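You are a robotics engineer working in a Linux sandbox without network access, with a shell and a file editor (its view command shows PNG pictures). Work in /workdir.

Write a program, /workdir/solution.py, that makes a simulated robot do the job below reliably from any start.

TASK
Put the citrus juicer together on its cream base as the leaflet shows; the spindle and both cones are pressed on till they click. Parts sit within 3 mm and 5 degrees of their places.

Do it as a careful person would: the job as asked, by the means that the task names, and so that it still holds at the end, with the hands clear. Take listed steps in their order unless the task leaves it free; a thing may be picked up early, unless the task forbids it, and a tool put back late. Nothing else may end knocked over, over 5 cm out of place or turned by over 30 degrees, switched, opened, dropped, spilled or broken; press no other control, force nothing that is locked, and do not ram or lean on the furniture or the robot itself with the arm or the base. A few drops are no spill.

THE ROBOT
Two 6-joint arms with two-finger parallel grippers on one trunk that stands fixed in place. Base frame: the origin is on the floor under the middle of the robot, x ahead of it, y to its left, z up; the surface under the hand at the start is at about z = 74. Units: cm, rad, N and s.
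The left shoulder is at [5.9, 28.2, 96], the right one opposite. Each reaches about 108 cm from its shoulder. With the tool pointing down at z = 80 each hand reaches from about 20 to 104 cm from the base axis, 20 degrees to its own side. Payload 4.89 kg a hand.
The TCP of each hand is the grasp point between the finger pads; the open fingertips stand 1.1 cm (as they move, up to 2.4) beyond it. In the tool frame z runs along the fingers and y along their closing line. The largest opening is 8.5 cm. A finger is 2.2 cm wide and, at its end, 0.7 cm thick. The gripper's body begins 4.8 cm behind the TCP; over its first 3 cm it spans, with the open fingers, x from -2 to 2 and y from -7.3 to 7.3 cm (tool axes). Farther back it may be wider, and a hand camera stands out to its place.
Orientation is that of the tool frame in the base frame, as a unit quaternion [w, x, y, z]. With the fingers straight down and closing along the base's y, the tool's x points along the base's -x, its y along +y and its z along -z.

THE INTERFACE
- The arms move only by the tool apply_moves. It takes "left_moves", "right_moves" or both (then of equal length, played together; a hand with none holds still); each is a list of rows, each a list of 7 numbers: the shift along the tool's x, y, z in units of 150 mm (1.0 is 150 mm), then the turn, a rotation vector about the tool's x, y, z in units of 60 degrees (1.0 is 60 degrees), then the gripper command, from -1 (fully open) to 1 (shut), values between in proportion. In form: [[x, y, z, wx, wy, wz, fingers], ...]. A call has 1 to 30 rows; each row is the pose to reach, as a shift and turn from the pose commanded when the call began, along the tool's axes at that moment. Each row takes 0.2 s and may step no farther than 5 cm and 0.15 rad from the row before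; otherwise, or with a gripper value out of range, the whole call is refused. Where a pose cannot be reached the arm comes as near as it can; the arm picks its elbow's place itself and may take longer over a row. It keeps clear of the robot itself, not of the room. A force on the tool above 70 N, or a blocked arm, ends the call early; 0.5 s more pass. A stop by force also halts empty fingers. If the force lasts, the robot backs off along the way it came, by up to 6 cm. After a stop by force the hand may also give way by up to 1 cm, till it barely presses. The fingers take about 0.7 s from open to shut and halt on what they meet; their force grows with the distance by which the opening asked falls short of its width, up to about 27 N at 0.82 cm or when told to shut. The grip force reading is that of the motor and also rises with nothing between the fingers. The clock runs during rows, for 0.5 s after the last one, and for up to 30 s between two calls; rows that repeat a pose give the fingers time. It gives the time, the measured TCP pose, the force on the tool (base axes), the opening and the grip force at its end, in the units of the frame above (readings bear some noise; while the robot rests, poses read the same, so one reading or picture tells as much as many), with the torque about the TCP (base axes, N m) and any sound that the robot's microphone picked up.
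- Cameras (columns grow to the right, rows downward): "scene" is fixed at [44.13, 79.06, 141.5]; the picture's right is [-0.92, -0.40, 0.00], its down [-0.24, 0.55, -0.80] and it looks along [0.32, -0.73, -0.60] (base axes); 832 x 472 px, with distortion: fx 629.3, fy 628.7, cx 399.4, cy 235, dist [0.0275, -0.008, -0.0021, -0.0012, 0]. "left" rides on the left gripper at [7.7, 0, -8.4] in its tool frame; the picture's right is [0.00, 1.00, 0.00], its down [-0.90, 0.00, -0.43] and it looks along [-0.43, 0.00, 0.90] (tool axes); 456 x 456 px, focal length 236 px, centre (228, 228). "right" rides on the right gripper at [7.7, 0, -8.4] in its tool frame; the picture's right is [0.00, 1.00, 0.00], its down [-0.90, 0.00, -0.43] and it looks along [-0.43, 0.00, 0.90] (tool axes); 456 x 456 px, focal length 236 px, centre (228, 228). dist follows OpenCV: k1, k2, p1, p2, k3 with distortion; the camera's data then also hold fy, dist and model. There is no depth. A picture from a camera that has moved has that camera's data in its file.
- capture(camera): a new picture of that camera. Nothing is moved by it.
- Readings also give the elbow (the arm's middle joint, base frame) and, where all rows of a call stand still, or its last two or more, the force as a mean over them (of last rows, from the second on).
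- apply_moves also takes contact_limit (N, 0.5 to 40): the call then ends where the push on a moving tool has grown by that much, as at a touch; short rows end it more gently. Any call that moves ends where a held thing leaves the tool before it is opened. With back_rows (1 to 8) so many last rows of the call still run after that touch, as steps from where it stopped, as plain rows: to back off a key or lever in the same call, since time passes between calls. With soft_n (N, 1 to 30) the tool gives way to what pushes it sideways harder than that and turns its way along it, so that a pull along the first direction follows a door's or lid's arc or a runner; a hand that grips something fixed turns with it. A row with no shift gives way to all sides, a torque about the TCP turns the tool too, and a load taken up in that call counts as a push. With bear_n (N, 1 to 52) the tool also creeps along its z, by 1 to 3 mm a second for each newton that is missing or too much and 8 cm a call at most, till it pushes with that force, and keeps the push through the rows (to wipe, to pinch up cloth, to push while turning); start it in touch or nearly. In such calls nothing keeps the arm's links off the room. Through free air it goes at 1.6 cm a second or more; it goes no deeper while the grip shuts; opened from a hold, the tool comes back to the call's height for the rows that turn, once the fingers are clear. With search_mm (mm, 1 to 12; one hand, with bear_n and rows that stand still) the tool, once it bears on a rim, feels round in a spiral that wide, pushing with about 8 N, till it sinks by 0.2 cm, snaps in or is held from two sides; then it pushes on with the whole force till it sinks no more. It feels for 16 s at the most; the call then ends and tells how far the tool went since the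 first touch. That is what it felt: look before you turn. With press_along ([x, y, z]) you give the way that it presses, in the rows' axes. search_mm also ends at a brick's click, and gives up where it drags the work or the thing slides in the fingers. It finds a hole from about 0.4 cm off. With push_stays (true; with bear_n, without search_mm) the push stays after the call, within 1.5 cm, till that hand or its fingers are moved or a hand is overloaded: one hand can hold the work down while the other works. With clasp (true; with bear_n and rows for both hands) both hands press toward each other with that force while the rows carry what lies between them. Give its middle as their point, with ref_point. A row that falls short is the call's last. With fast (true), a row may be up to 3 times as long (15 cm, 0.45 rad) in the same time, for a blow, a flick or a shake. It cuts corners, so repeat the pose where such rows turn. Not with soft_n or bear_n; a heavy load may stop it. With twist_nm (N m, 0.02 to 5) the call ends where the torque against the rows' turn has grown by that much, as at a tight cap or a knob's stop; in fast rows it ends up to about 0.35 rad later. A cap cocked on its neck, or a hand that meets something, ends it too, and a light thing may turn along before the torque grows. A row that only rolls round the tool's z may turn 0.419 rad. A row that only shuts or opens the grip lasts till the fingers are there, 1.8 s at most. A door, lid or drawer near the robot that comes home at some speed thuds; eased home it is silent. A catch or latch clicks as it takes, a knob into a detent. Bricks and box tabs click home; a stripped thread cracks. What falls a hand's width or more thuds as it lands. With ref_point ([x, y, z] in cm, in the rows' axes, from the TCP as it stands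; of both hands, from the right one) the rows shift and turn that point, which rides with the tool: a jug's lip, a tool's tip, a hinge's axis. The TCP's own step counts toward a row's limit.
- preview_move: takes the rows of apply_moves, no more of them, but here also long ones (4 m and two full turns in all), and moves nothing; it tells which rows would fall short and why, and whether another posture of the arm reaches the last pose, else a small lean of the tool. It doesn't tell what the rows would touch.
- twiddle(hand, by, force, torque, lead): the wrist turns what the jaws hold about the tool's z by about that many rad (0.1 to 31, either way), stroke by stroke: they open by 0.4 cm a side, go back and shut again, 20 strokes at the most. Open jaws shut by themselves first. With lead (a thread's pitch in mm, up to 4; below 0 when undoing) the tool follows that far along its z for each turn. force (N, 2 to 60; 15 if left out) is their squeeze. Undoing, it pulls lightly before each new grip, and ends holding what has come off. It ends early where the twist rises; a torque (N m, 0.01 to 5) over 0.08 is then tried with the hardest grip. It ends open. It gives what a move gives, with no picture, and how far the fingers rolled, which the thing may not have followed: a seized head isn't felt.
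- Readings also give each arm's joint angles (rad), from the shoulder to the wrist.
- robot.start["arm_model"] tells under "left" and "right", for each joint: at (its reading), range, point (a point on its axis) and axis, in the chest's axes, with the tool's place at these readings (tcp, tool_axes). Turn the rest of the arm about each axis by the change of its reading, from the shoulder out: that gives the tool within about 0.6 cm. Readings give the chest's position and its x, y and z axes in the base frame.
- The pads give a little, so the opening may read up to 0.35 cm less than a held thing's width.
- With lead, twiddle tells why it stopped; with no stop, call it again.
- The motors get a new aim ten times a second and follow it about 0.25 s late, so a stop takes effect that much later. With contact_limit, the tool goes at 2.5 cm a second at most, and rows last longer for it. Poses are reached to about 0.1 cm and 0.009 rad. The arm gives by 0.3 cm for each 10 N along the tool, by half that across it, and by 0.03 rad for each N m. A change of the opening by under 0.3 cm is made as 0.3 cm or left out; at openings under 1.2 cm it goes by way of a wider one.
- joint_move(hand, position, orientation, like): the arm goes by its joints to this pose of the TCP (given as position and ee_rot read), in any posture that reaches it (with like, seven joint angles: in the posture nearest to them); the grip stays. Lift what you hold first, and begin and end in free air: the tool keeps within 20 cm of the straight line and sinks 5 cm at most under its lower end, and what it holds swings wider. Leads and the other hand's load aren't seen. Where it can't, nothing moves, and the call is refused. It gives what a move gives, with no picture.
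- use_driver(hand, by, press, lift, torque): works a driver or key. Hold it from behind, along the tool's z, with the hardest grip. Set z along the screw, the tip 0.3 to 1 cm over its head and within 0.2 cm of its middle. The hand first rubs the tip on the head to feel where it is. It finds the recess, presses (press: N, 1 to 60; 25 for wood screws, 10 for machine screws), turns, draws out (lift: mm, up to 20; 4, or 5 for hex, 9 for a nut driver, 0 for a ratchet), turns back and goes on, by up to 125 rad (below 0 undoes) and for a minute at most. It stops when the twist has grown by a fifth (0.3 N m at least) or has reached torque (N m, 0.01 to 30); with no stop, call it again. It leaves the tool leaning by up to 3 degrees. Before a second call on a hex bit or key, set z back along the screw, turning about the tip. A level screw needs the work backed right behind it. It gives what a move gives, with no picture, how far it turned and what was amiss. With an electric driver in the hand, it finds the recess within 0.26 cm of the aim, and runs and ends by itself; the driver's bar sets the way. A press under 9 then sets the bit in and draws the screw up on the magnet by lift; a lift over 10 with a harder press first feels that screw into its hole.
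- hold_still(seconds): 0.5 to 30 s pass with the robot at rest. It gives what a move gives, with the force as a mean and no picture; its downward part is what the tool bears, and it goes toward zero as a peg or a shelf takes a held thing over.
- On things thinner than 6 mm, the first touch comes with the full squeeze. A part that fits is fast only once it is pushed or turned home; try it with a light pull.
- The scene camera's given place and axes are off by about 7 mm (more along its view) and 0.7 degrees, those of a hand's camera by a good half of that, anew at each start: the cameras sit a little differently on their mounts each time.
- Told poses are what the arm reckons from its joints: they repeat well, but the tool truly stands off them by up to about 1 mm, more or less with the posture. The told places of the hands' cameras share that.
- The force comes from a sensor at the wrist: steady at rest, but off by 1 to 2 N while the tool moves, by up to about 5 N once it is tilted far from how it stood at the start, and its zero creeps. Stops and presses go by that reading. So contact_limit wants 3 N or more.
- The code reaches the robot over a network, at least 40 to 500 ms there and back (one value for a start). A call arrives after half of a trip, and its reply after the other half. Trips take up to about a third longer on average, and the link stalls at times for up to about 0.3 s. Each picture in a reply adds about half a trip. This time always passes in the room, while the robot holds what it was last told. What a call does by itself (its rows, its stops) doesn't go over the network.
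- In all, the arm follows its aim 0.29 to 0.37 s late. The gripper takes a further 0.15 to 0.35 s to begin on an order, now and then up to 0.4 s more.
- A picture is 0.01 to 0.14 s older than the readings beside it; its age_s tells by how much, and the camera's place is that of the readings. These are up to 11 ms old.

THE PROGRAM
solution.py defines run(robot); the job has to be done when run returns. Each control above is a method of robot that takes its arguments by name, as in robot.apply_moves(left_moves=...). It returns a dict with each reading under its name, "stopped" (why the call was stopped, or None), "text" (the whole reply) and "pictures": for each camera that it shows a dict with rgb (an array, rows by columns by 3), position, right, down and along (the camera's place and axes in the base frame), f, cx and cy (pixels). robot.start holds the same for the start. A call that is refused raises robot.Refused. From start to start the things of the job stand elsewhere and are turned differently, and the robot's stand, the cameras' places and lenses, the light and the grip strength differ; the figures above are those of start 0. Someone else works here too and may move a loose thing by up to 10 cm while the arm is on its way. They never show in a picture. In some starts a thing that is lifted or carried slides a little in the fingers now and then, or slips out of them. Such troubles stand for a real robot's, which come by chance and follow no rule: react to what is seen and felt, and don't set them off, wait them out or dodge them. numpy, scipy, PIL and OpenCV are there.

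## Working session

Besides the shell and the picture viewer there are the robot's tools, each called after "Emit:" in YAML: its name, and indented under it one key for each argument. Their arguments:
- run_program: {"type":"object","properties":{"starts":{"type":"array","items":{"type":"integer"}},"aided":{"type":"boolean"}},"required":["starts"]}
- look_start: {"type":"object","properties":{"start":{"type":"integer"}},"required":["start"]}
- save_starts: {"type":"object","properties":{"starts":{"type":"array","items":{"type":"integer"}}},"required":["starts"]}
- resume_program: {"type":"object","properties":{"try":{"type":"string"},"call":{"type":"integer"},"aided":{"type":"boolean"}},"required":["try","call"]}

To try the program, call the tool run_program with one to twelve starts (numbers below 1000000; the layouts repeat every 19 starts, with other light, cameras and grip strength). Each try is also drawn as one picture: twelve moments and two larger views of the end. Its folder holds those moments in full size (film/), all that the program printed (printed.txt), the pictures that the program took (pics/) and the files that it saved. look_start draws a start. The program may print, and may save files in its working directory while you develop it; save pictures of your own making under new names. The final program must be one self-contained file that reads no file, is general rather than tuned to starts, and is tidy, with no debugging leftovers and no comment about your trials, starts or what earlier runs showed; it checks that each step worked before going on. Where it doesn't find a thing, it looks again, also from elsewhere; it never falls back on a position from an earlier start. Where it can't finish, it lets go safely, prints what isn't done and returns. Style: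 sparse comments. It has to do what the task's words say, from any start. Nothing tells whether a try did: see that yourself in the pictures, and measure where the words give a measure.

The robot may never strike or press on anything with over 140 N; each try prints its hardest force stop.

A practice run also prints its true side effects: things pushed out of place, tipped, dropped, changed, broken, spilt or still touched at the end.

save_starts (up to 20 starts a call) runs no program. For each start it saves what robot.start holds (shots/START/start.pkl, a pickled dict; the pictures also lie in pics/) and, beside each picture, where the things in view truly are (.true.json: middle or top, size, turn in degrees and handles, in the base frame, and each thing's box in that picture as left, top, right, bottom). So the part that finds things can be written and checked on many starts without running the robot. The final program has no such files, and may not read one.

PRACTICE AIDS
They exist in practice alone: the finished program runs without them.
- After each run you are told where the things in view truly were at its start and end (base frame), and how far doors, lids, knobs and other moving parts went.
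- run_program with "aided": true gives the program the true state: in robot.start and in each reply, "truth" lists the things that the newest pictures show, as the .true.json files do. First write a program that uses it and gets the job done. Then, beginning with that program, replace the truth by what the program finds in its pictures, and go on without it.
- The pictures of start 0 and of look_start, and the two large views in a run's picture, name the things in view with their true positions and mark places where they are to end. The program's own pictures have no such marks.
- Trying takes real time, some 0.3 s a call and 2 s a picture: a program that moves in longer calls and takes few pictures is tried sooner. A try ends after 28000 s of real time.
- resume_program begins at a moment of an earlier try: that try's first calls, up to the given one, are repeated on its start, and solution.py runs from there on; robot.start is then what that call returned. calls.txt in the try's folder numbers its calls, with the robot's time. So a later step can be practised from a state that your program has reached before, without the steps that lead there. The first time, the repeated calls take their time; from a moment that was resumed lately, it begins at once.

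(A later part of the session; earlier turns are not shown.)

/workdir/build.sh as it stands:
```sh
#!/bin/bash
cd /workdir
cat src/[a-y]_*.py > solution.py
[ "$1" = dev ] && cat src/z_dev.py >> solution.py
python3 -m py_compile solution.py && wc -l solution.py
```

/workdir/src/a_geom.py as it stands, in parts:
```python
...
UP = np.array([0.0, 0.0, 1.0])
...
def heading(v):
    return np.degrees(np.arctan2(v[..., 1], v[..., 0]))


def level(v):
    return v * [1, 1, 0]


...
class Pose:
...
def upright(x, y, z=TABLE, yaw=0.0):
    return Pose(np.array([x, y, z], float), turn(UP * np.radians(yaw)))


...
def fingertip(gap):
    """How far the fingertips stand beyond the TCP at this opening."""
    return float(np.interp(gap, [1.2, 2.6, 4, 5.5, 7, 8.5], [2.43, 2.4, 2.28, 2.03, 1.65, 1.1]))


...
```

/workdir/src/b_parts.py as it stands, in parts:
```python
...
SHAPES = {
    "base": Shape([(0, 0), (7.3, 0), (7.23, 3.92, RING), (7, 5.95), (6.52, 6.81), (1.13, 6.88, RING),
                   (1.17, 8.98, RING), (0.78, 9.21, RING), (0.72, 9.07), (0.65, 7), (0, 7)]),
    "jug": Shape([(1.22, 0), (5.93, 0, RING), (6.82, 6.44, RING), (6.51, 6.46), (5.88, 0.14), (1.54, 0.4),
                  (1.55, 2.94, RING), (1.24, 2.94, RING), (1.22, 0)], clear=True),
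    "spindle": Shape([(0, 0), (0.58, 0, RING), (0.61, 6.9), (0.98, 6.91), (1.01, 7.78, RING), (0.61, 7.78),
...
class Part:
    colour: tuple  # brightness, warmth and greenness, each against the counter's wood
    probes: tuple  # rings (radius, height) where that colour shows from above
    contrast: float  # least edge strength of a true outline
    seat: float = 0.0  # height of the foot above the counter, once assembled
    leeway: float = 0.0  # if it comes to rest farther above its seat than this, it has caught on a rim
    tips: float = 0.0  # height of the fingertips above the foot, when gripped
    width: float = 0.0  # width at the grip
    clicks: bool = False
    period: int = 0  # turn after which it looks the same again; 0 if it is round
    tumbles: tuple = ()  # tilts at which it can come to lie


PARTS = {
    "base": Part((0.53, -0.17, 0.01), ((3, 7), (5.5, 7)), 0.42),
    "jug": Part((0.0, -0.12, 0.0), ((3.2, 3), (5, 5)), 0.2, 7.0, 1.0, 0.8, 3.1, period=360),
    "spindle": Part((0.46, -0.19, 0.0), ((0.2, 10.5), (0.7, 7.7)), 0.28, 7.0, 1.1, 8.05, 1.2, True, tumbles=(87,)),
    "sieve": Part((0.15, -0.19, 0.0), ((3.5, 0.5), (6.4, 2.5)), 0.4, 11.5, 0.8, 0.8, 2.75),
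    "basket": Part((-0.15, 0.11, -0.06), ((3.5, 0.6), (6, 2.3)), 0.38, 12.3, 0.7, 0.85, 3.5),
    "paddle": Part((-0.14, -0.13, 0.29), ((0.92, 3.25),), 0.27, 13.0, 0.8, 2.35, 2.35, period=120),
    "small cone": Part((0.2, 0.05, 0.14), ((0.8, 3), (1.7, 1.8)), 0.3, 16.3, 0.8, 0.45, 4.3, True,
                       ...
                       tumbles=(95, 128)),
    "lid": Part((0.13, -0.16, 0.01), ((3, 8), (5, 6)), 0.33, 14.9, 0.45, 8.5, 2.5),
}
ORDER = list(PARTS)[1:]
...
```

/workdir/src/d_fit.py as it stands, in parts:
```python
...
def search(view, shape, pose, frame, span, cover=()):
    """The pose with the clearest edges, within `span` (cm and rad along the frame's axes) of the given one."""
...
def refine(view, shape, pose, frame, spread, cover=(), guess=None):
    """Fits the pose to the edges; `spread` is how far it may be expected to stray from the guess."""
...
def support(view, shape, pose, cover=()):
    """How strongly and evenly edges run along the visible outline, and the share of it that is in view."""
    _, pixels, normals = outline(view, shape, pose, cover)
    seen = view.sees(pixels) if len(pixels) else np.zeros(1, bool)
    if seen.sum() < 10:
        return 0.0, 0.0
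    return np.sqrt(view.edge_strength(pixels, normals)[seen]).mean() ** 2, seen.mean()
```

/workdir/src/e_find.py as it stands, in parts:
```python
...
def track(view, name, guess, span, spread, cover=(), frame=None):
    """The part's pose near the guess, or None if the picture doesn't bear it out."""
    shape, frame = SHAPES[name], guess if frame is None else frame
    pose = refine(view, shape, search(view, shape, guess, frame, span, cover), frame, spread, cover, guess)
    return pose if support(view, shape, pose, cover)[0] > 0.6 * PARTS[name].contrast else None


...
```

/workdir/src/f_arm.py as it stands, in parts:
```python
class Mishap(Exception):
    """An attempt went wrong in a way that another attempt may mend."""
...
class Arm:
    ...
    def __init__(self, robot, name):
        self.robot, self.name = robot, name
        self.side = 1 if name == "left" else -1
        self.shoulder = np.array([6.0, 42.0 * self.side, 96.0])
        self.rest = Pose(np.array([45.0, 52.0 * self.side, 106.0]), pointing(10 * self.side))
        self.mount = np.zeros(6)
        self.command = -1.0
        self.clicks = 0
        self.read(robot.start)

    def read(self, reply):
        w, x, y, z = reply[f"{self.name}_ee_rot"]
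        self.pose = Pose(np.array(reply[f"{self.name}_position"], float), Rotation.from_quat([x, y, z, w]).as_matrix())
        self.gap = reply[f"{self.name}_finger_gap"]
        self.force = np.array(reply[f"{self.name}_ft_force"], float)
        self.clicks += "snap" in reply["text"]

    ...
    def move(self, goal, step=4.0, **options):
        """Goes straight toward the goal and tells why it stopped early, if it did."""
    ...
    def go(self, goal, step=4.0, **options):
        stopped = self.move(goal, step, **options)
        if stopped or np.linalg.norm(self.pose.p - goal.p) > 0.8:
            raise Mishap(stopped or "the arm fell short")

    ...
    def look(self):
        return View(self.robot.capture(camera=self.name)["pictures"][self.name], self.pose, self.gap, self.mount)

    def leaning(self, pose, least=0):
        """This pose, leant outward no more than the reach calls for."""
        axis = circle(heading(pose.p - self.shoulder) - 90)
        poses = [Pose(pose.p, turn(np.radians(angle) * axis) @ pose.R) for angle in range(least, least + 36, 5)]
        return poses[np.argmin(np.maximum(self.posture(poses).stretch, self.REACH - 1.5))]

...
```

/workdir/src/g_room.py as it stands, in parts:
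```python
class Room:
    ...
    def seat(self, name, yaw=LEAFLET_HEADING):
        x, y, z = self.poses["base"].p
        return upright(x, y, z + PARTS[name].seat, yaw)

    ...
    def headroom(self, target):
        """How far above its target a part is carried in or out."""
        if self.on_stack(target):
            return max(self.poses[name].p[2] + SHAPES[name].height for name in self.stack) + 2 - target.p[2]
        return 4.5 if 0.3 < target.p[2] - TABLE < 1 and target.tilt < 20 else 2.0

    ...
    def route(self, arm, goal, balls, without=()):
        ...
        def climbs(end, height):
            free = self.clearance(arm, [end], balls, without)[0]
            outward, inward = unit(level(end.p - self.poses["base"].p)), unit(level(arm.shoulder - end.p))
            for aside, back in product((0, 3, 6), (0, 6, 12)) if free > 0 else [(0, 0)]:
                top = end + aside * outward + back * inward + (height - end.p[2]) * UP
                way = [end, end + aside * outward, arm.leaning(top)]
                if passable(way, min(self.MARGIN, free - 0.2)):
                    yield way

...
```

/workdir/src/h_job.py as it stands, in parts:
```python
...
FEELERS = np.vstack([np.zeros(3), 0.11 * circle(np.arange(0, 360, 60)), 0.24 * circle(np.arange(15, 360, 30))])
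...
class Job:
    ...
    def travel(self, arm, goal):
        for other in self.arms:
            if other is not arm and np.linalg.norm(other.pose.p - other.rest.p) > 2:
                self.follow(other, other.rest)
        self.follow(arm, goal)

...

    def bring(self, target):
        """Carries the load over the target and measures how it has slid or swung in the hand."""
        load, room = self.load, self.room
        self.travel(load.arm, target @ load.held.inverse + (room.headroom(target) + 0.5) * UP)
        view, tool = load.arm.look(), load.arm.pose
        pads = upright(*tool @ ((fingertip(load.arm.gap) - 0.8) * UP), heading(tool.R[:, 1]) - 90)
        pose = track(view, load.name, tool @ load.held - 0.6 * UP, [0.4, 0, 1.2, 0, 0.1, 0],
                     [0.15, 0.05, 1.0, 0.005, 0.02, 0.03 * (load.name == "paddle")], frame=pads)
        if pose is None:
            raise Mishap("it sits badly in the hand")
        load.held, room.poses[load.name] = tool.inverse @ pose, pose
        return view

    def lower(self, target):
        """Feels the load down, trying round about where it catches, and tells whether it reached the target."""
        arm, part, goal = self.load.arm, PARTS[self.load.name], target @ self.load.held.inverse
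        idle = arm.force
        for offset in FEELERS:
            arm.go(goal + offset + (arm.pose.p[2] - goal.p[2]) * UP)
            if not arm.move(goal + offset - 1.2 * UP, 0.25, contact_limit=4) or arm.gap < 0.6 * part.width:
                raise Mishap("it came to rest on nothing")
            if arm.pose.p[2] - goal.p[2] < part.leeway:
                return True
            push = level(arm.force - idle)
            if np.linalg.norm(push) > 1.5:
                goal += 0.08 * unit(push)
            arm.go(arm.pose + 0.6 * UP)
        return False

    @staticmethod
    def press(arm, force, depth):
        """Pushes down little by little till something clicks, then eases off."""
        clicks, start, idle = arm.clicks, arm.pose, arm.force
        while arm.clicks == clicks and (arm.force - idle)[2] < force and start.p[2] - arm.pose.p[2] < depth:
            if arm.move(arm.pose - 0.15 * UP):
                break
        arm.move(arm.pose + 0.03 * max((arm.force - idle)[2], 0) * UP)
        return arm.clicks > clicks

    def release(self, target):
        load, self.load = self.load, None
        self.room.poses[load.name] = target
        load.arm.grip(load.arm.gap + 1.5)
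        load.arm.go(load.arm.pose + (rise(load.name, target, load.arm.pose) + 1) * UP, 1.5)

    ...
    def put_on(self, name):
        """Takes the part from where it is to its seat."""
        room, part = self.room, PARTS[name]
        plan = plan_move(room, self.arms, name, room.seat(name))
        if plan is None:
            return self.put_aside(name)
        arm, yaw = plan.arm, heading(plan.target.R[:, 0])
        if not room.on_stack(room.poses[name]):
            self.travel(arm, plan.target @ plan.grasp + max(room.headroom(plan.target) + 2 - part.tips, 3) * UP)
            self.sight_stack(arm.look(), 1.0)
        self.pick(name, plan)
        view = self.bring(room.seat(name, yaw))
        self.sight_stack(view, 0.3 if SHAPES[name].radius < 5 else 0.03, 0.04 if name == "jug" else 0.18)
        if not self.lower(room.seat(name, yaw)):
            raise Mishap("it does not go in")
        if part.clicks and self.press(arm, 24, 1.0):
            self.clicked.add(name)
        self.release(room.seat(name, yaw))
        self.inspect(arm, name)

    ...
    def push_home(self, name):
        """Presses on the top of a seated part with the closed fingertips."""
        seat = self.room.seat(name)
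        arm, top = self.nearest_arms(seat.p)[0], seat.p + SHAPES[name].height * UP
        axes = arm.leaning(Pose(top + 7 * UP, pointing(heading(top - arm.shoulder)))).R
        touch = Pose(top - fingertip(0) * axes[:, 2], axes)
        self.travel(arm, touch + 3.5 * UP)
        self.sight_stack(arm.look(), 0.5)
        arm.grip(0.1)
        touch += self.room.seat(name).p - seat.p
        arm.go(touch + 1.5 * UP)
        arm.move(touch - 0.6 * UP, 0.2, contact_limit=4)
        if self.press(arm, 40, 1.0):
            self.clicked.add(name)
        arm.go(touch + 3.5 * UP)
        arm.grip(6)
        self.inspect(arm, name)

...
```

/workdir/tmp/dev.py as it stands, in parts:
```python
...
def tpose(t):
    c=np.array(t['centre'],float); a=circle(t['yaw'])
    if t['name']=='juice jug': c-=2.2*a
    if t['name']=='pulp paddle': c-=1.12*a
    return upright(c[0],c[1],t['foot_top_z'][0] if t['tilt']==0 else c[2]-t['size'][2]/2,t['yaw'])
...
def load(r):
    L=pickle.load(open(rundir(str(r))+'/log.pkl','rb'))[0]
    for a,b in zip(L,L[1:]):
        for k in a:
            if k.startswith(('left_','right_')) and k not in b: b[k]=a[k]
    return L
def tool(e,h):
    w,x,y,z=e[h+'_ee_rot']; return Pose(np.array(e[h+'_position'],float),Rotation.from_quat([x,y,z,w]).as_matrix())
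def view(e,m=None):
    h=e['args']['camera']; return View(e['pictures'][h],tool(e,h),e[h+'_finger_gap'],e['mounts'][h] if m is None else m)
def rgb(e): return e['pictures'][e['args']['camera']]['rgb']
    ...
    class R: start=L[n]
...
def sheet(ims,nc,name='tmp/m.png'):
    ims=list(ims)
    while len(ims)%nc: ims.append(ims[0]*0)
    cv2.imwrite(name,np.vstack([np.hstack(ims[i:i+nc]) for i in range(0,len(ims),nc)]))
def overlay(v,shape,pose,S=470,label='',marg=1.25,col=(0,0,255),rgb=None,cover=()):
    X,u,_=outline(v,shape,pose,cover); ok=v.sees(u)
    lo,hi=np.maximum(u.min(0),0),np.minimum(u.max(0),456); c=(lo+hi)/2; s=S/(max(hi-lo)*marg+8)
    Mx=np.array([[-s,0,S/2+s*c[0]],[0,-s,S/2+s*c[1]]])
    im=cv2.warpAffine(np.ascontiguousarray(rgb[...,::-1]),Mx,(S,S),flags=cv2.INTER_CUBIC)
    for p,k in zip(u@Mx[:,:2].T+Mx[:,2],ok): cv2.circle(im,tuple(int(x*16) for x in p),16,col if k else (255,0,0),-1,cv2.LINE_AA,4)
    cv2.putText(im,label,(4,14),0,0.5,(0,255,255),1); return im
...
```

```bash
cd /workdir && cat > tmp/lidfit.py <<'EOF'
exec(open('/workdir/tmp/dev.py').read())
data=[]
for r in sorted(glob.glob('runs/01[0234]_start*')):
    try: L=load(r)
    except Exception as ex: continue
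    for i,e in enumerate(L[:-1]):
        if e['call']=='capture' and e['part']=='lid' and e['stack'][1]=='bring' and e.get('load') and e['T']['lid']['tilt']<9:
            p=tpose(e['T']['lid']); off=(e['poses']['base'][0]-tpose(e['T']['base']).p)
            data.append((r,view(e),np.array(e['T']['lid']['centre'])+off,Pose(*e['load'][1:3]),e['T']['lid']['tilt']))
print(len(data)); sh=SHAPES['lid']
for label,spread,span in [('now',[0.15,0.05,1,0.005,0.02,0],[0.4,0,1.2,0,0.1,0]),('wide',[0.1,0.05,1,0.03,0.03,0],[0,0,1.2,0.08,0.1,0]),('wide+x',[0.15,0.05,1,0.03,0.03,0],[0.3,0,1.2,0.08,0.1,0])]:
    E=[]
    for r,v,p,held,tilt in data:
        t=v.tool; pads=upright(*t@((fingertip(v.gap)-0.8)*UP),heading(t.R[:,1])-90)
        g=t@held-0.6*UP
        q=refine(v,sh,search(v,sh,g,pads,span),pads,spread,(),g)
        E.append([*(pads.R.T@(q@(4.95*UP)-p)),q.tilt,tilt,support(v,sh,q)[0]])
    E=np.array(E); print(label,'mean',E.mean(0),'sd',E.std(0),'max',np.abs(E).max(0),'minsup',E[:,-1].min())
    if label!='wide+x': print(E)
EOF
timeout 500 python3 tmp/lidfit.py
```

```text
14
now mean [ 0.01 -0.02 -0.05  0.41  0.43  0.46] sd [0.16 0.11 0.11 0.28 1.12 0.1 ] max [0.53 0.27 0.33 1.16 4.   0.57] minsup 0.2480415909171946
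[[-0.12 -0.15  0.13  1.16  0.    0.26]
 [ 0.05  0.03 -0.06  0.21  0.    0.48]
 [ 0.02  0.05 -0.    0.33  0.    0.5 ]
 [ 0.    0.01 -0.08  0.4   0.    0.5 ]
 [ 0.    0.   -0.1   0.46  0.    0.52]
 [ 0.06  0.06 -0.    0.3   0.    0.49]
 [ 0.53  0.17 -0.33  0.19  4.    0.25]
 [-0.09 -0.27 -0.07  0.37  2.    0.49]
 [-0.09 -0.03 -0.02  0.25  0.    0.52]
 [ 0.04  0.05 -0.14  0.38  0.    0.47]
 [-0.23 -0.18  0.16  0.91  0.    0.29]
 [-0.07 -0.01 -0.06  0.32  0.    0.54]
 [-0.   -0.06 -0.04  0.25  0.    0.57]
 [ 0.07 -0.01 -0.03  0.14  0.    0.5 ]]
wide mean [ 0.01 -0.03 -0.06  0.73  0.43  0.51] sd [0.05 0.08 0.04 1.03 1.12 0.03] max [0.09 0.26 0.15 4.35 4.   0.58] minsup 0.47459727696270326
[[ 0.07 -0.07 -0.02  0.51  0.    0.5 ]
 [ 0.05  0.03 -0.06  0.13  0.    0.47]
 [ 0.02  0.05 -0.    0.32  0.    0.5 ]
 [ 0.01  0.01 -0.09  0.48  0.    0.5 ]
 [ 0.01  0.01 -0.11  0.67  0.    0.51]
 [ 0.06  0.06 -0.01  0.36  0.    0.49]
 [ 0.06 -0.05 -0.1   4.35  4.    0.58]
 [-0.07 -0.26 -0.09  0.92  2.    0.52]
 [-0.09 -0.03 -0.02  0.29  0.    0.52]
 [ 0.04  0.06 -0.15  0.55  0.    0.48]
 [-0.01 -0.08 -0.06  0.84  0.    0.5 ]
 [-0.07 -0.01 -0.06  0.34  0.    0.54]
 [-0.01 -0.07 -0.04  0.32  0.    0.57]
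 [ 0.07 -0.01 -0.03  0.17  0.    0.5 ]]
wide+x mean [ 0.01 -0.03 -0.06  0.73  0.43  0.51] sd [0.05 0.08 0.04 1.01 1.12 0.03] max [0.09 0.26 0.15 4.29 4.   0.58] minsup 0.476014646040044
```

```bash
cd /workdir && sed -i 's/(6.82, 6.44, RING), (6.51, 6.46), (5.88, 0.14)/(6.82, 6.44, RING), (6.51, 6.46, RING), (5.88, 0.14)/' src/b_parts.py && cat > tmp/handfit.py <<'EOF'
exec(open('/workdir/tmp/dev.py').read())
data={k:[] for k in ORDER}
for r in sorted(glob.glob('runs/01[0234]_start*')):
    try: L=load(r)
    except Exception as ex: continue
    for i,e in enumerate(L[:-1]):
        k=e['part']
        if e['call']=='capture' and e['stack'][1]=='bring' and e['stack'][2]=='put_on' and e.get('load') and e['T'][k]['tilt']<9:
            off=(e['poses']['base'][0]-tpose(e['T']['base']).p)*[1,1,0]
            held=Pose(*e['load'][1:3]); v=view(e); t=e['T'][k]; c=tpose(t).p+off; c[2]=t['centre'][2]
            if np.linalg.norm((v.tool@held).p[:2]-c[:2])<1.5 and np.linalg.norm(off)<1: data[k].append((r,v,c,held,t['tilt'],t['size'][2]/2))
for k in ORDER:
  sh=SHAPES[k]; spin=0.03*(k=='paddle')
  for label,spread,span in [('now',[0.15,0.05,1,0.005,0.02,spin],[0.4,0,1.2,0,0.1,0]),('wide',[0.1,0.05,1,0.03,0.03,spin],[0,0,1.2,0.08,0.1,0]),('mid',[0.1,0.05,1,0.01,0.02,spin],[0,0,1.2,0,0.1,0]),('tight',[0.05,0.05,1,0.005,0.01,spin],[0,0,1.2,0,0.05,0])]:
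    E=[]
    for r,v,p,held,tilt,h in data[k]:
        t=v.tool; pads=upright(*t@((fingertip(v.gap)-0.8)*UP),heading(t.R[:,1])-90)
        g=t@held-0.6*UP
        q=refine(v,sh,search(v,sh,g,pads,span),pads,spread,(),g)
        E.append([*(pads.R.T@(q@(h*UP)-p)),q.tilt-tilt,support(v,sh,q)[0]])
    E=np.array(E); print(f'{k:10s} {label:5s}',len(E),'mean',E.mean(0),'sd',E.std(0)[:4],'max',np.abs(E).max(0)[:4],'minsup %.2f'%E[:,-1].min())
EOF
timeout 550 python3 tmp/handfit.py
```

```text
jug        now   18 mean [-0.02  0.01  0.03  0.55  0.27] sd [0.09 0.05 0.1  0.89] max [0.26 0.12 0.23 2.64] minsup 0.16
jug        wide  18 mean [-0.01  0.01  0.08  0.63  0.26] sd [0.09 0.05 0.11 0.9 ] max [0.24 0.17 0.42 2.57] minsup 0.14
jug        mid   18 mean [-0.01  0.01  0.07  0.42  0.27] sd [0.09 0.05 0.1  0.68] max [0.27 0.12 0.38 2.25] minsup 0.14
jug        tight 18 mean [0.   0.01 0.05 0.18 0.26] sd [0.06 0.04 0.06 0.45] max [0.15 0.12 0.23 0.98] minsup 0.16
spindle    now   15 mean [ 0.05  0.01 -0.06 -0.01  0.57] sd [0.04 0.04 0.09 0.4 ] max [0.1  0.07 0.21 0.82] minsup 0.52
spindle    wide  15 mean [ 0.02  0.02 -0.01  0.11  0.55] sd [0.06 0.05 0.14 0.52] max [0.19 0.07 0.45 1.41] minsup 0.46
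spindle    mid   15 mean [ 0.03  0.02 -0.01  0.03  0.55] sd [0.05 0.05 0.15 0.42] max [0.14 0.07 0.49 0.75] minsup 0.44
spindle    tight 15 mean [0.02 0.01 0.01 0.02 0.55] sd [0.03 0.04 0.14 0.42] max [0.08 0.07 0.46 0.8 ] minsup 0.38
sieve      now   14 mean [ 0.02 -0.02  0.01  0.26  0.72] sd [0.03 0.02 0.06 0.12] max [0.07 0.06 0.12 0.43] minsup 0.65
sieve      wide  14 mean [ 0.02 -0.02  0.01  0.3   0.72] sd [0.03 0.02 0.06 0.16] max [0.07 0.06 0.12 0.6 ] minsup 0.66
sieve      mid   14 mean [ 0.02 -0.02  0.01  0.27  0.72] sd [0.03 0.02 0.06 0.14] max [0.07 0.06 0.12 0.5 ] minsup 0.66
sieve      tight 14 mean [ 0.02 -0.02  0.01  0.25  0.72] sd [0.03 0.02 0.06 0.12] max [0.07 0.06 0.12 0.43] minsup 0.65
basket     now   14 mean [ 0.02 -0.   -0.03  0.31  0.68] sd [0.05 0.04 0.08 0.17] max [0.1  0.08 0.18 0.78] minsup 0.51
basket     wide  14 mean [ 0.01  0.   -0.02  0.31  0.69] sd [0.04 0.03 0.07 0.16] max [0.1  0.08 0.12 0.71] minsup 0.65
basket     mid   14 mean [ 0.01 -0.   -0.02  0.29  0.68] sd [0.04 0.03 0.07 0.13] max [0.1  0.08 0.12 0.64] minsup 0.54
basket     tight 14 mean [ 0.01  0.   -0.02  0.26  0.69] sd [0.04 0.03 0.07 0.12] max [0.1  0.08 0.12 0.55] minsup 0.65
paddle     now   14 mean [ 0.07  0.   -0.03  0.22  0.63] sd [0.06 0.03 0.08 0.34] max [0.13 0.06 0.23 0.89] minsup 0.24
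paddle     wide  14 mean [ 0.05 -0.   -0.02  0.62  0.63] sd [0.06 0.03 0.07 0.53] max [0.13 0.05 0.19 1.65] minsup 0.25
paddle     mid   14 mean [ 0.06  0.   -0.02  0.23  0.63] sd [0.06 0.03 0.07 0.34] max [0.13 0.06 0.19 0.82] minsup 0.24
paddle     tight 14 mean [ 0.05  0.   -0.01  0.16  0.63] sd [0.06 0.03 0.07 0.3 ] max [0.14 0.06 0.14 0.88] minsup 0.24
small cone now   14 mean [ 0.03  0.01 -0.05  0.41  0.52] sd [0.06 0.06 0.12 0.18] max [0.12 0.12 0.36 0.73] minsup 0.42
small cone wide  14 mean [ 0.02  0.01 -0.02  0.84  0.52] sd [0.05 0.06 0.08 0.27] max [0.14 0.11 0.17 1.32] minsup 0.46
small cone mid   14 mean [ 0.03  0.02 -0.04  0.43  0.52] sd [0.06 0.06 0.11 0.18] max [0.14 0.12 0.33 0.74] minsup 0.41
small cone tight 14 mean [ 0.03  0.02 -0.05  0.26  0.51] sd [0.06 0.06 0.09 0.08] max [0.18 0.12 0.29 0.39] minsup 0.38
large cone now   13 mean [ 0.    0.03 -0.01  0.2   0.73] sd [0.05 0.05 0.07 0.39] max [0.1  0.11 0.14 0.83] minsup 0.69
large cone wide  13 mean [ 0.    0.02 -0.01  0.39  0.72] sd [0.05 0.05 0.07 0.55] max [0.1  0.11 0.14 1.69] minsup 0.59
large cone mid   13 mean [ 0.    0.03 -0.01  0.2   0.73] sd [0.05 0.05 0.07 0.4 ] max [0.1  0.11 0.14 0.79] minsup 0.70
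large cone tight 13 mean [ 0.01  0.03 -0.01  0.17  0.73] sd [0.05 0.04 0.06 0.35] max [0.1  0.11 0.14 0.73] minsup 0.70
lid        now   14 mean [ 0.01 -0.02 -0.   -0.02  0.46] sd [0.16 0.11 0.13 1.2 ] max [0.53 0.27 0.31 3.81] minsup 0.25
lid        wide  14 mean [ 0.01 -0.03 -0.02  0.3   0.51] sd [0.05 0.08 0.08 0.43] max [0.09 0.27 0.13 1.08] minsup 0.47
lid        mid   14 mean [-0.01 -0.02  0.01  0.14  0.46] sd [0.09 0.11 0.1  0.89] max [0.21 0.27 0.2  2.28] minsup 0.22
lid        tight 14 mean [ 0.02 -0.01 -0.07 -0.09  0.47] sd [0.11 0.11 0.27 1.17] max [0.38 0.27 0.98 3.86] minsup 0.22
```

```bash
cd /workdir && python3 - <<'EOF'
import re
s=open('tmp/handfit.py').read()
i=s.index("  for label,spread,span in"); j=s.index("\n",i)
s=s[:i]+"  sw=np.array({'jug':(0,0.01),'lid':(0.025,0.025)}.get(k,(0,0.02)))\n  for label,spread,span in [('new',[0.07,0.05,1,*sw,spin],[0,0,1.6,*(4*sw),0])]:"+s[j:]
s=s.replace("-0.6*UP","-0.9*UP")
open('tmp/handfit.py','w').write(s)
EOF
timeout 550 python3 tmp/handfit.py
```

```text
jug        new   18 mean [-0.    0.01  0.04  0.1   0.26] sd [0.05 0.04 0.08 0.45] max [0.12 0.12 0.22 1.02] minsup 0.12
spindle    new   15 mean [ 0.03  0.01 -0.03  0.07  0.56] sd [0.03 0.04 0.07 0.44] max [0.07 0.07 0.17 0.82] minsup 0.52
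sieve      new   14 mean [ 0.02 -0.02  0.01  0.27  0.72] sd [0.03 0.02 0.06 0.11] max [0.07 0.06 0.12 0.42] minsup 0.65
basket     new   14 mean [ 0.01 -0.   -0.02  0.27  0.68] sd [0.04 0.03 0.07 0.13] max [0.1  0.08 0.12 0.46] minsup 0.48
paddle     new   14 mean [ 0.05  0.   -0.02  0.21  0.63] sd [0.06 0.03 0.07 0.32] max [0.13 0.06 0.16 0.87] minsup 0.24
small cone new   14 mean [ 0.02  0.02 -0.03  0.42  0.51] sd [0.06 0.06 0.11 0.18] max [0.16 0.12 0.31 0.74] minsup 0.38
large cone new   13 mean [ 0.01  0.03 -0.01  0.19  0.73] sd [0.05 0.04 0.07 0.42] max [0.1  0.11 0.14 0.91] minsup 0.70
lid        new   14 mean [ 0.01 -0.03 -0.02  0.29  0.51] sd [0.05 0.08 0.08 0.45] max [0.09 0.26 0.13 1.18] minsup 0.47
```

```bash
cd /workdir && cat > tmp/jugfit3.py <<'EOF'
exec(open('/workdir/tmp/dev.py').read())
ims=[]
for k in ('jug','paddle'):
 out=[]
 for r in sorted(glob.glob('runs/01[0234]_start*')):
    try: L=load(r)
    except Exception as ex: continue
    for i,e in enumerate(L[:-1]):
        if e['part']==k and e['call']=='capture' and e['stack'][1]=='bring' and e['stack'][2]=='put_on' and e.get('load'):
            held=Pose(*e['load'][1:3]); v=view(e); sh=SHAPES[k]
            t=v.tool; pads=upright(*t@((fingertip(v.gap)-0.8)*UP),heading(t.R[:,1])-90)
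            g=t@held-0.9*UP; sw=np.array((0,0.01 if k=='jug' else 0.02))
            q=refine(v,sh,search(v,sh,g,pads,[0,0,1.6,*(4*sw),0]),pads,[0.07,0.05,1,*sw,0.03*(k=='paddle')],(),g)
            s=support(v,sh,q)[0]
            out.append((s,overlay(v,sh,q,S=400,label=f'{r[5:]} {s:.2f} dz {(q.p-(t@held).p)[2]:.2f}',rgb=rgb(e),marg=1.1)))
 out.sort(key=lambda o:o[0]); print([round(o[0],2) for o in out]); ims+=[o[1] for o in out[:3]]
sheet(ims,3)
EOF
timeout 550 python3 tmp/jugfit3.py
```

```text
[np.float64(0.12), np.float64(0.16), np.float64(0.21), np.float64(0.23), np.float64(0.24), np.float64(0.25), np.float64(0.25), np.float64(0.25), np.float64(0.25), np.float64(0.25), np.float64(0.25), np.float64(0.27), np.float64(0.29), np.float64(0.31), np.float64(0.32), np.float64(0.33), np.float64(0.34), np.float64(0.37)]
[np.float64(0.24), np.float64(0.3), np.float64(0.66), np.float64(0.67), np.float64(0.67), np.float64(0.67), np.float64(0.67), np.float64(0.67), np.float64(0.68), np.float64(0.7), np.float64(0.7), np.float64(0.71), np.float64(0.72), np.float64(0.75)]
```

View /workdir/tmp/m.png

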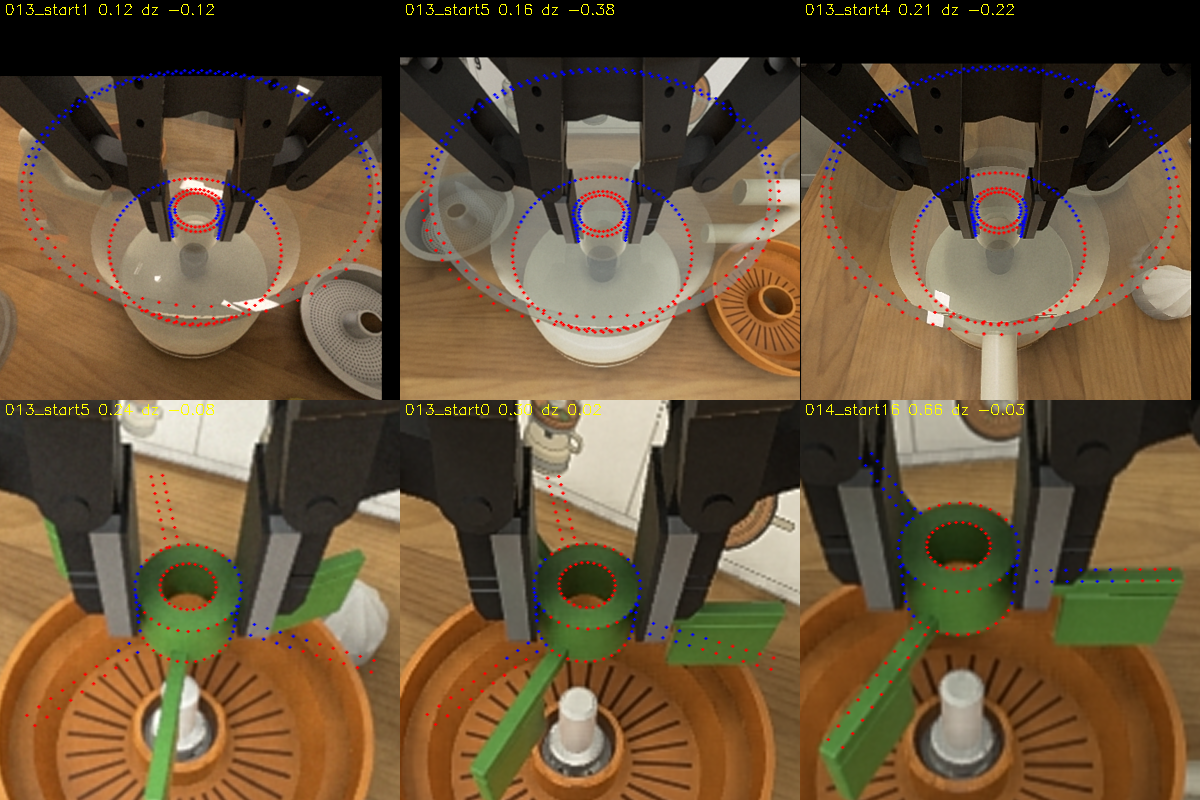

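```bash
cd /workdir && python3 - <<'EOF'
def sub(path, a, b):
    s=open(path).read(); assert s.count(a)==1,(path,a,s.count(a)); open(path,'w').write(s.replace(a,b))
p='src/b_parts.py'
sub(p,'''    tumbles: tuple = ()  # tilts at which it can come to lie
''','''    tumbles: tuple = ()  # tilts at which it can come to lie
    sway: tuple = (0, 0.02, 0)  # how far it tends to swing between the pads
''')
sub(p,'0.8, 3.1, period=360),','0.8, 3.1, period=360, sway=(0, 0.01, 0)),')
sub(p,'2.35, 2.35, period=120),','2.35, 2.35, period=120,\n                   sway=(0, 0.02, 0.03)),')
sub(p,'0.33, 14.9, 0.45, 8.5, 2.5),','0.33, 14.9, 0.55, 8.5, 2.5, sway=(0.025, 0.025, 0)),')
p='src/f_arm.py'
sub(p,'self.clicks = 0','self.clicked = False')
sub(p,'self.clicks += "snap" in reply["text"]','self.clicked |= "snap" in reply["text"]')
p='src/g_room.py'
sub(p,'''            for aside, back in product((0, 3, 6), (0, 6, 12)) if free > 0 else [(0, 0)]:
                top = end + aside * outward + back * inward + (height - end.p[2]) * UP
                way = [end, end + aside * outward, arm.leaning(top)]
''','''            for lean, aside, back in product((False, True), (0, 3, 6), (0, 6, 12)) if free > 0 else [(True, 0, 0)]:
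                top = end + aside * outward + back * inward + (height - end.p[2]) * UP
                way = [end, end + aside * outward, arm.leaning(top) if lean else top]
''')
p='src/h_job.py'
s=open(p).read()
i=s.index('    def bring(self, target):'); j=s.index('    def release(self, target):')
s=s[:i]+'''    def bring(self, target):
        """Carries the load over the target and measures how it has slid or swung in the hand."""
        load, room = self.load, self.room
        self.travel(load.arm, target @ load.held.inverse + (room.headroom(target) + 0.5) * UP)
        view, tool, sway = load.arm.look(), load.arm.pose, np.array(PARTS[load.name].sway)
        pads = upright(*tool @ ((fingertip(load.arm.gap) - 0.8) * UP), heading(tool.R[:, 1]) - 90)
        pose = track(view, load.name, tool @ load.held - 0.9 * UP, [0, 0, 1.6, *4 * sway], [0.07, 0.05, 1, *sway],
                     frame=pads) or tool @ load.held
        load.held, room.poses[load.name] = tool.inverse @ pose, pose
        return view

    def lower(self, target):
        """Feels the load down, trying round about where it catches, and tells whether it reached the target."""
        arm, part, goal = self.load.arm, PARTS[self.load.name], target @ self.load.held.inverse
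        limit = 4 if SHAPES[self.load.name].radius > 5 else 6
        idle, lowest, misses = arm.force, np.inf, 0
        while misses < len(FEELERS):
            aim = goal + FEELERS[misses]
            arm.go(aim + (arm.pose.p[2] - goal.p[2]) * UP)
            if not arm.move(aim - 1.2 * UP, 0.25, contact_limit=limit) or arm.gap < 0.6 * part.width:
                raise Mishap("it came to rest on nothing")
            if arm.pose.p[2] - goal.p[2] < part.leeway:
                return True
            give = np.clip(0.025 * level(arm.force - idle), -0.1, 0.1)
            if arm.pose.p[2] < lowest - 0.4:
                goal += level(arm.pose.p - goal.p) + give
                lowest, misses = arm.pose.p[2], 0
            else:
                goal += give
                misses += 1
                arm.go(arm.pose + 0.6 * UP)
        return False

    @staticmethod
    def press(arm, force):
        """Pushes down little by little till something clicks, eases off, and returns the force that it came to."""
        start, idle = arm.pose, arm.force
        while not arm.clicked and (arm.force - idle)[2] < force and start.p[2] - arm.pose.p[2] < 1:
            if arm.move(arm.pose - 0.15 * UP):
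                break
        push = max((arm.force - idle)[2], 0)
        arm.move(arm.pose + 0.03 * push * UP)
        return push

'''+s[j:]
open(p,'w').write(s)
sub(p,'''        if not self.lower(room.seat(name, yaw)):
            raise Mishap("it does not go in")
        if part.clicks and self.press(arm, 24, 1.0):
            self.clicked.add(name)
''','''        arm.clicked = False
        if not self.lower(room.seat(name, yaw)):
            raise Mishap("it does not go in")
        if part.clicks:
            self.press(arm, 24)
            if arm.clicked:
                self.clicked.add(name)
''')
sub(p,'''        arm.move(touch - 0.6 * UP, 0.2, contact_limit=4)
        if self.press(arm, 40, 1.0):
            self.clicked.add(name)
''','''        arm.clicked = False
        arm.move(touch - 0.6 * UP, 0.2, contact_limit=4)
        # What bears this much without a click is home already.
        if self.press(arm, 40) >= 40 or arm.clicked:
            self.clicked.add(name)
''')
EOF
./build.sh dev; cat tmp/surveys.py; timeout 500 python3 tmp/surveys.py 014_start1 014_start6 014_start7 014_start8 014_start10 014_start11 014_start13 014_start16 013_start0 013_start2 013_start4 013_start5 | cut -c1-220
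```

```text
1281 solution.py
# replays the survey's detection on logged pictures
exec(open('/workdir/tmp/dev.py').read())
for r in sys.argv[1:]:
    L=load(r); first=next(e for e in L if e.get('part')); j=job_at(L,first['n']); room=j.room
    room.poses={'base':room.poses['base']}
    caps=[e for e in L if e['call']=='capture' and 'calibrate' in e['stack'] and tool(e,e['args']['camera']).p[2]>105]
    caps=[e for h in('left','right') for e in [c for c in caps if c['args']['camera']==h][-4:]]
    V=[view(e,first['mounts'][e['args']['camera']]) for e in caps]
    for nm in sorted(ORDER,key=lambda n:-PARTS[n].contrast): j.notice(V,nm)
    room.map_counter(V)
    T=first['T']
    print(r,[round(float(np.linalg.norm((room.poses[k].p-tpose(T[k]).p)[:2])),1) if k in room.poses else None for k in ORDER],
      'jug',round(wrap(heading(room.poses['jug'].R[:,0])-T['jug']['yaw'])),'paddle',round((heading(room.poses['paddle'].R[:,0])-T['paddle']['yaw']+60)%120-60),flush=True)
014_start1 [0.1, 0.1, 0.1, 0.1, 0.2, 0.1, 0.1, 0.2] jug 0 paddle 0
014_start6 [0.0, 0.2, 0.2, 0.1, 0.1, 0.2, 0.2, 0.1] jug 2 paddle 0
014_start7 [0.1, 0.2, 0.0, 0.1, 0.1, 0.2, 0.1, 0.1] jug 2 paddle 0
014_start8 [0.2, 0.1, 0.1, 0.2, 0.1, 0.1, 0.1, 0.0] jug 2 paddle 0
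014_start10 [0.1, 0.1, 0.1, 0.2, 0.1, 0.2, 0.2, 0.1] jug 0 paddle -1
014_start11 [0.2, 0.3, 0.2, 0.2, 0.1, 0.5, 0.5, 0.2] jug 2 paddle -1
014_start13 [0.1, 0.1, 0.2, 0.2, 0.1, 0.1, 0.2, 0.3] jug 2 paddle 1
014_start16 [0.2, 0.3, 0.2, 0.2, 0.1, 0.2, 0.2, 0.3] jug 1 paddle -1
013_start0 [0.2, 0.1, 0.1, 0.1, 0.1, 0.1, 0.1, 0.2] jug -2 paddle 1
013_start2 [0.1, 0.2, 0.1, 0.0, 0.1, 0.1, 0.1, 0.0] jug 2 paddle 6
013_start4 [0.1, 0.0, 0.1, 0.1, 0.0, 0.1, 0.1, 0.1] jug 0 paddle 6
013_start5 [0.1, 0.1, 0.1, 0.2, 0.3, 0.2, 0.1, 0.1] jug -1 paddle -1
```

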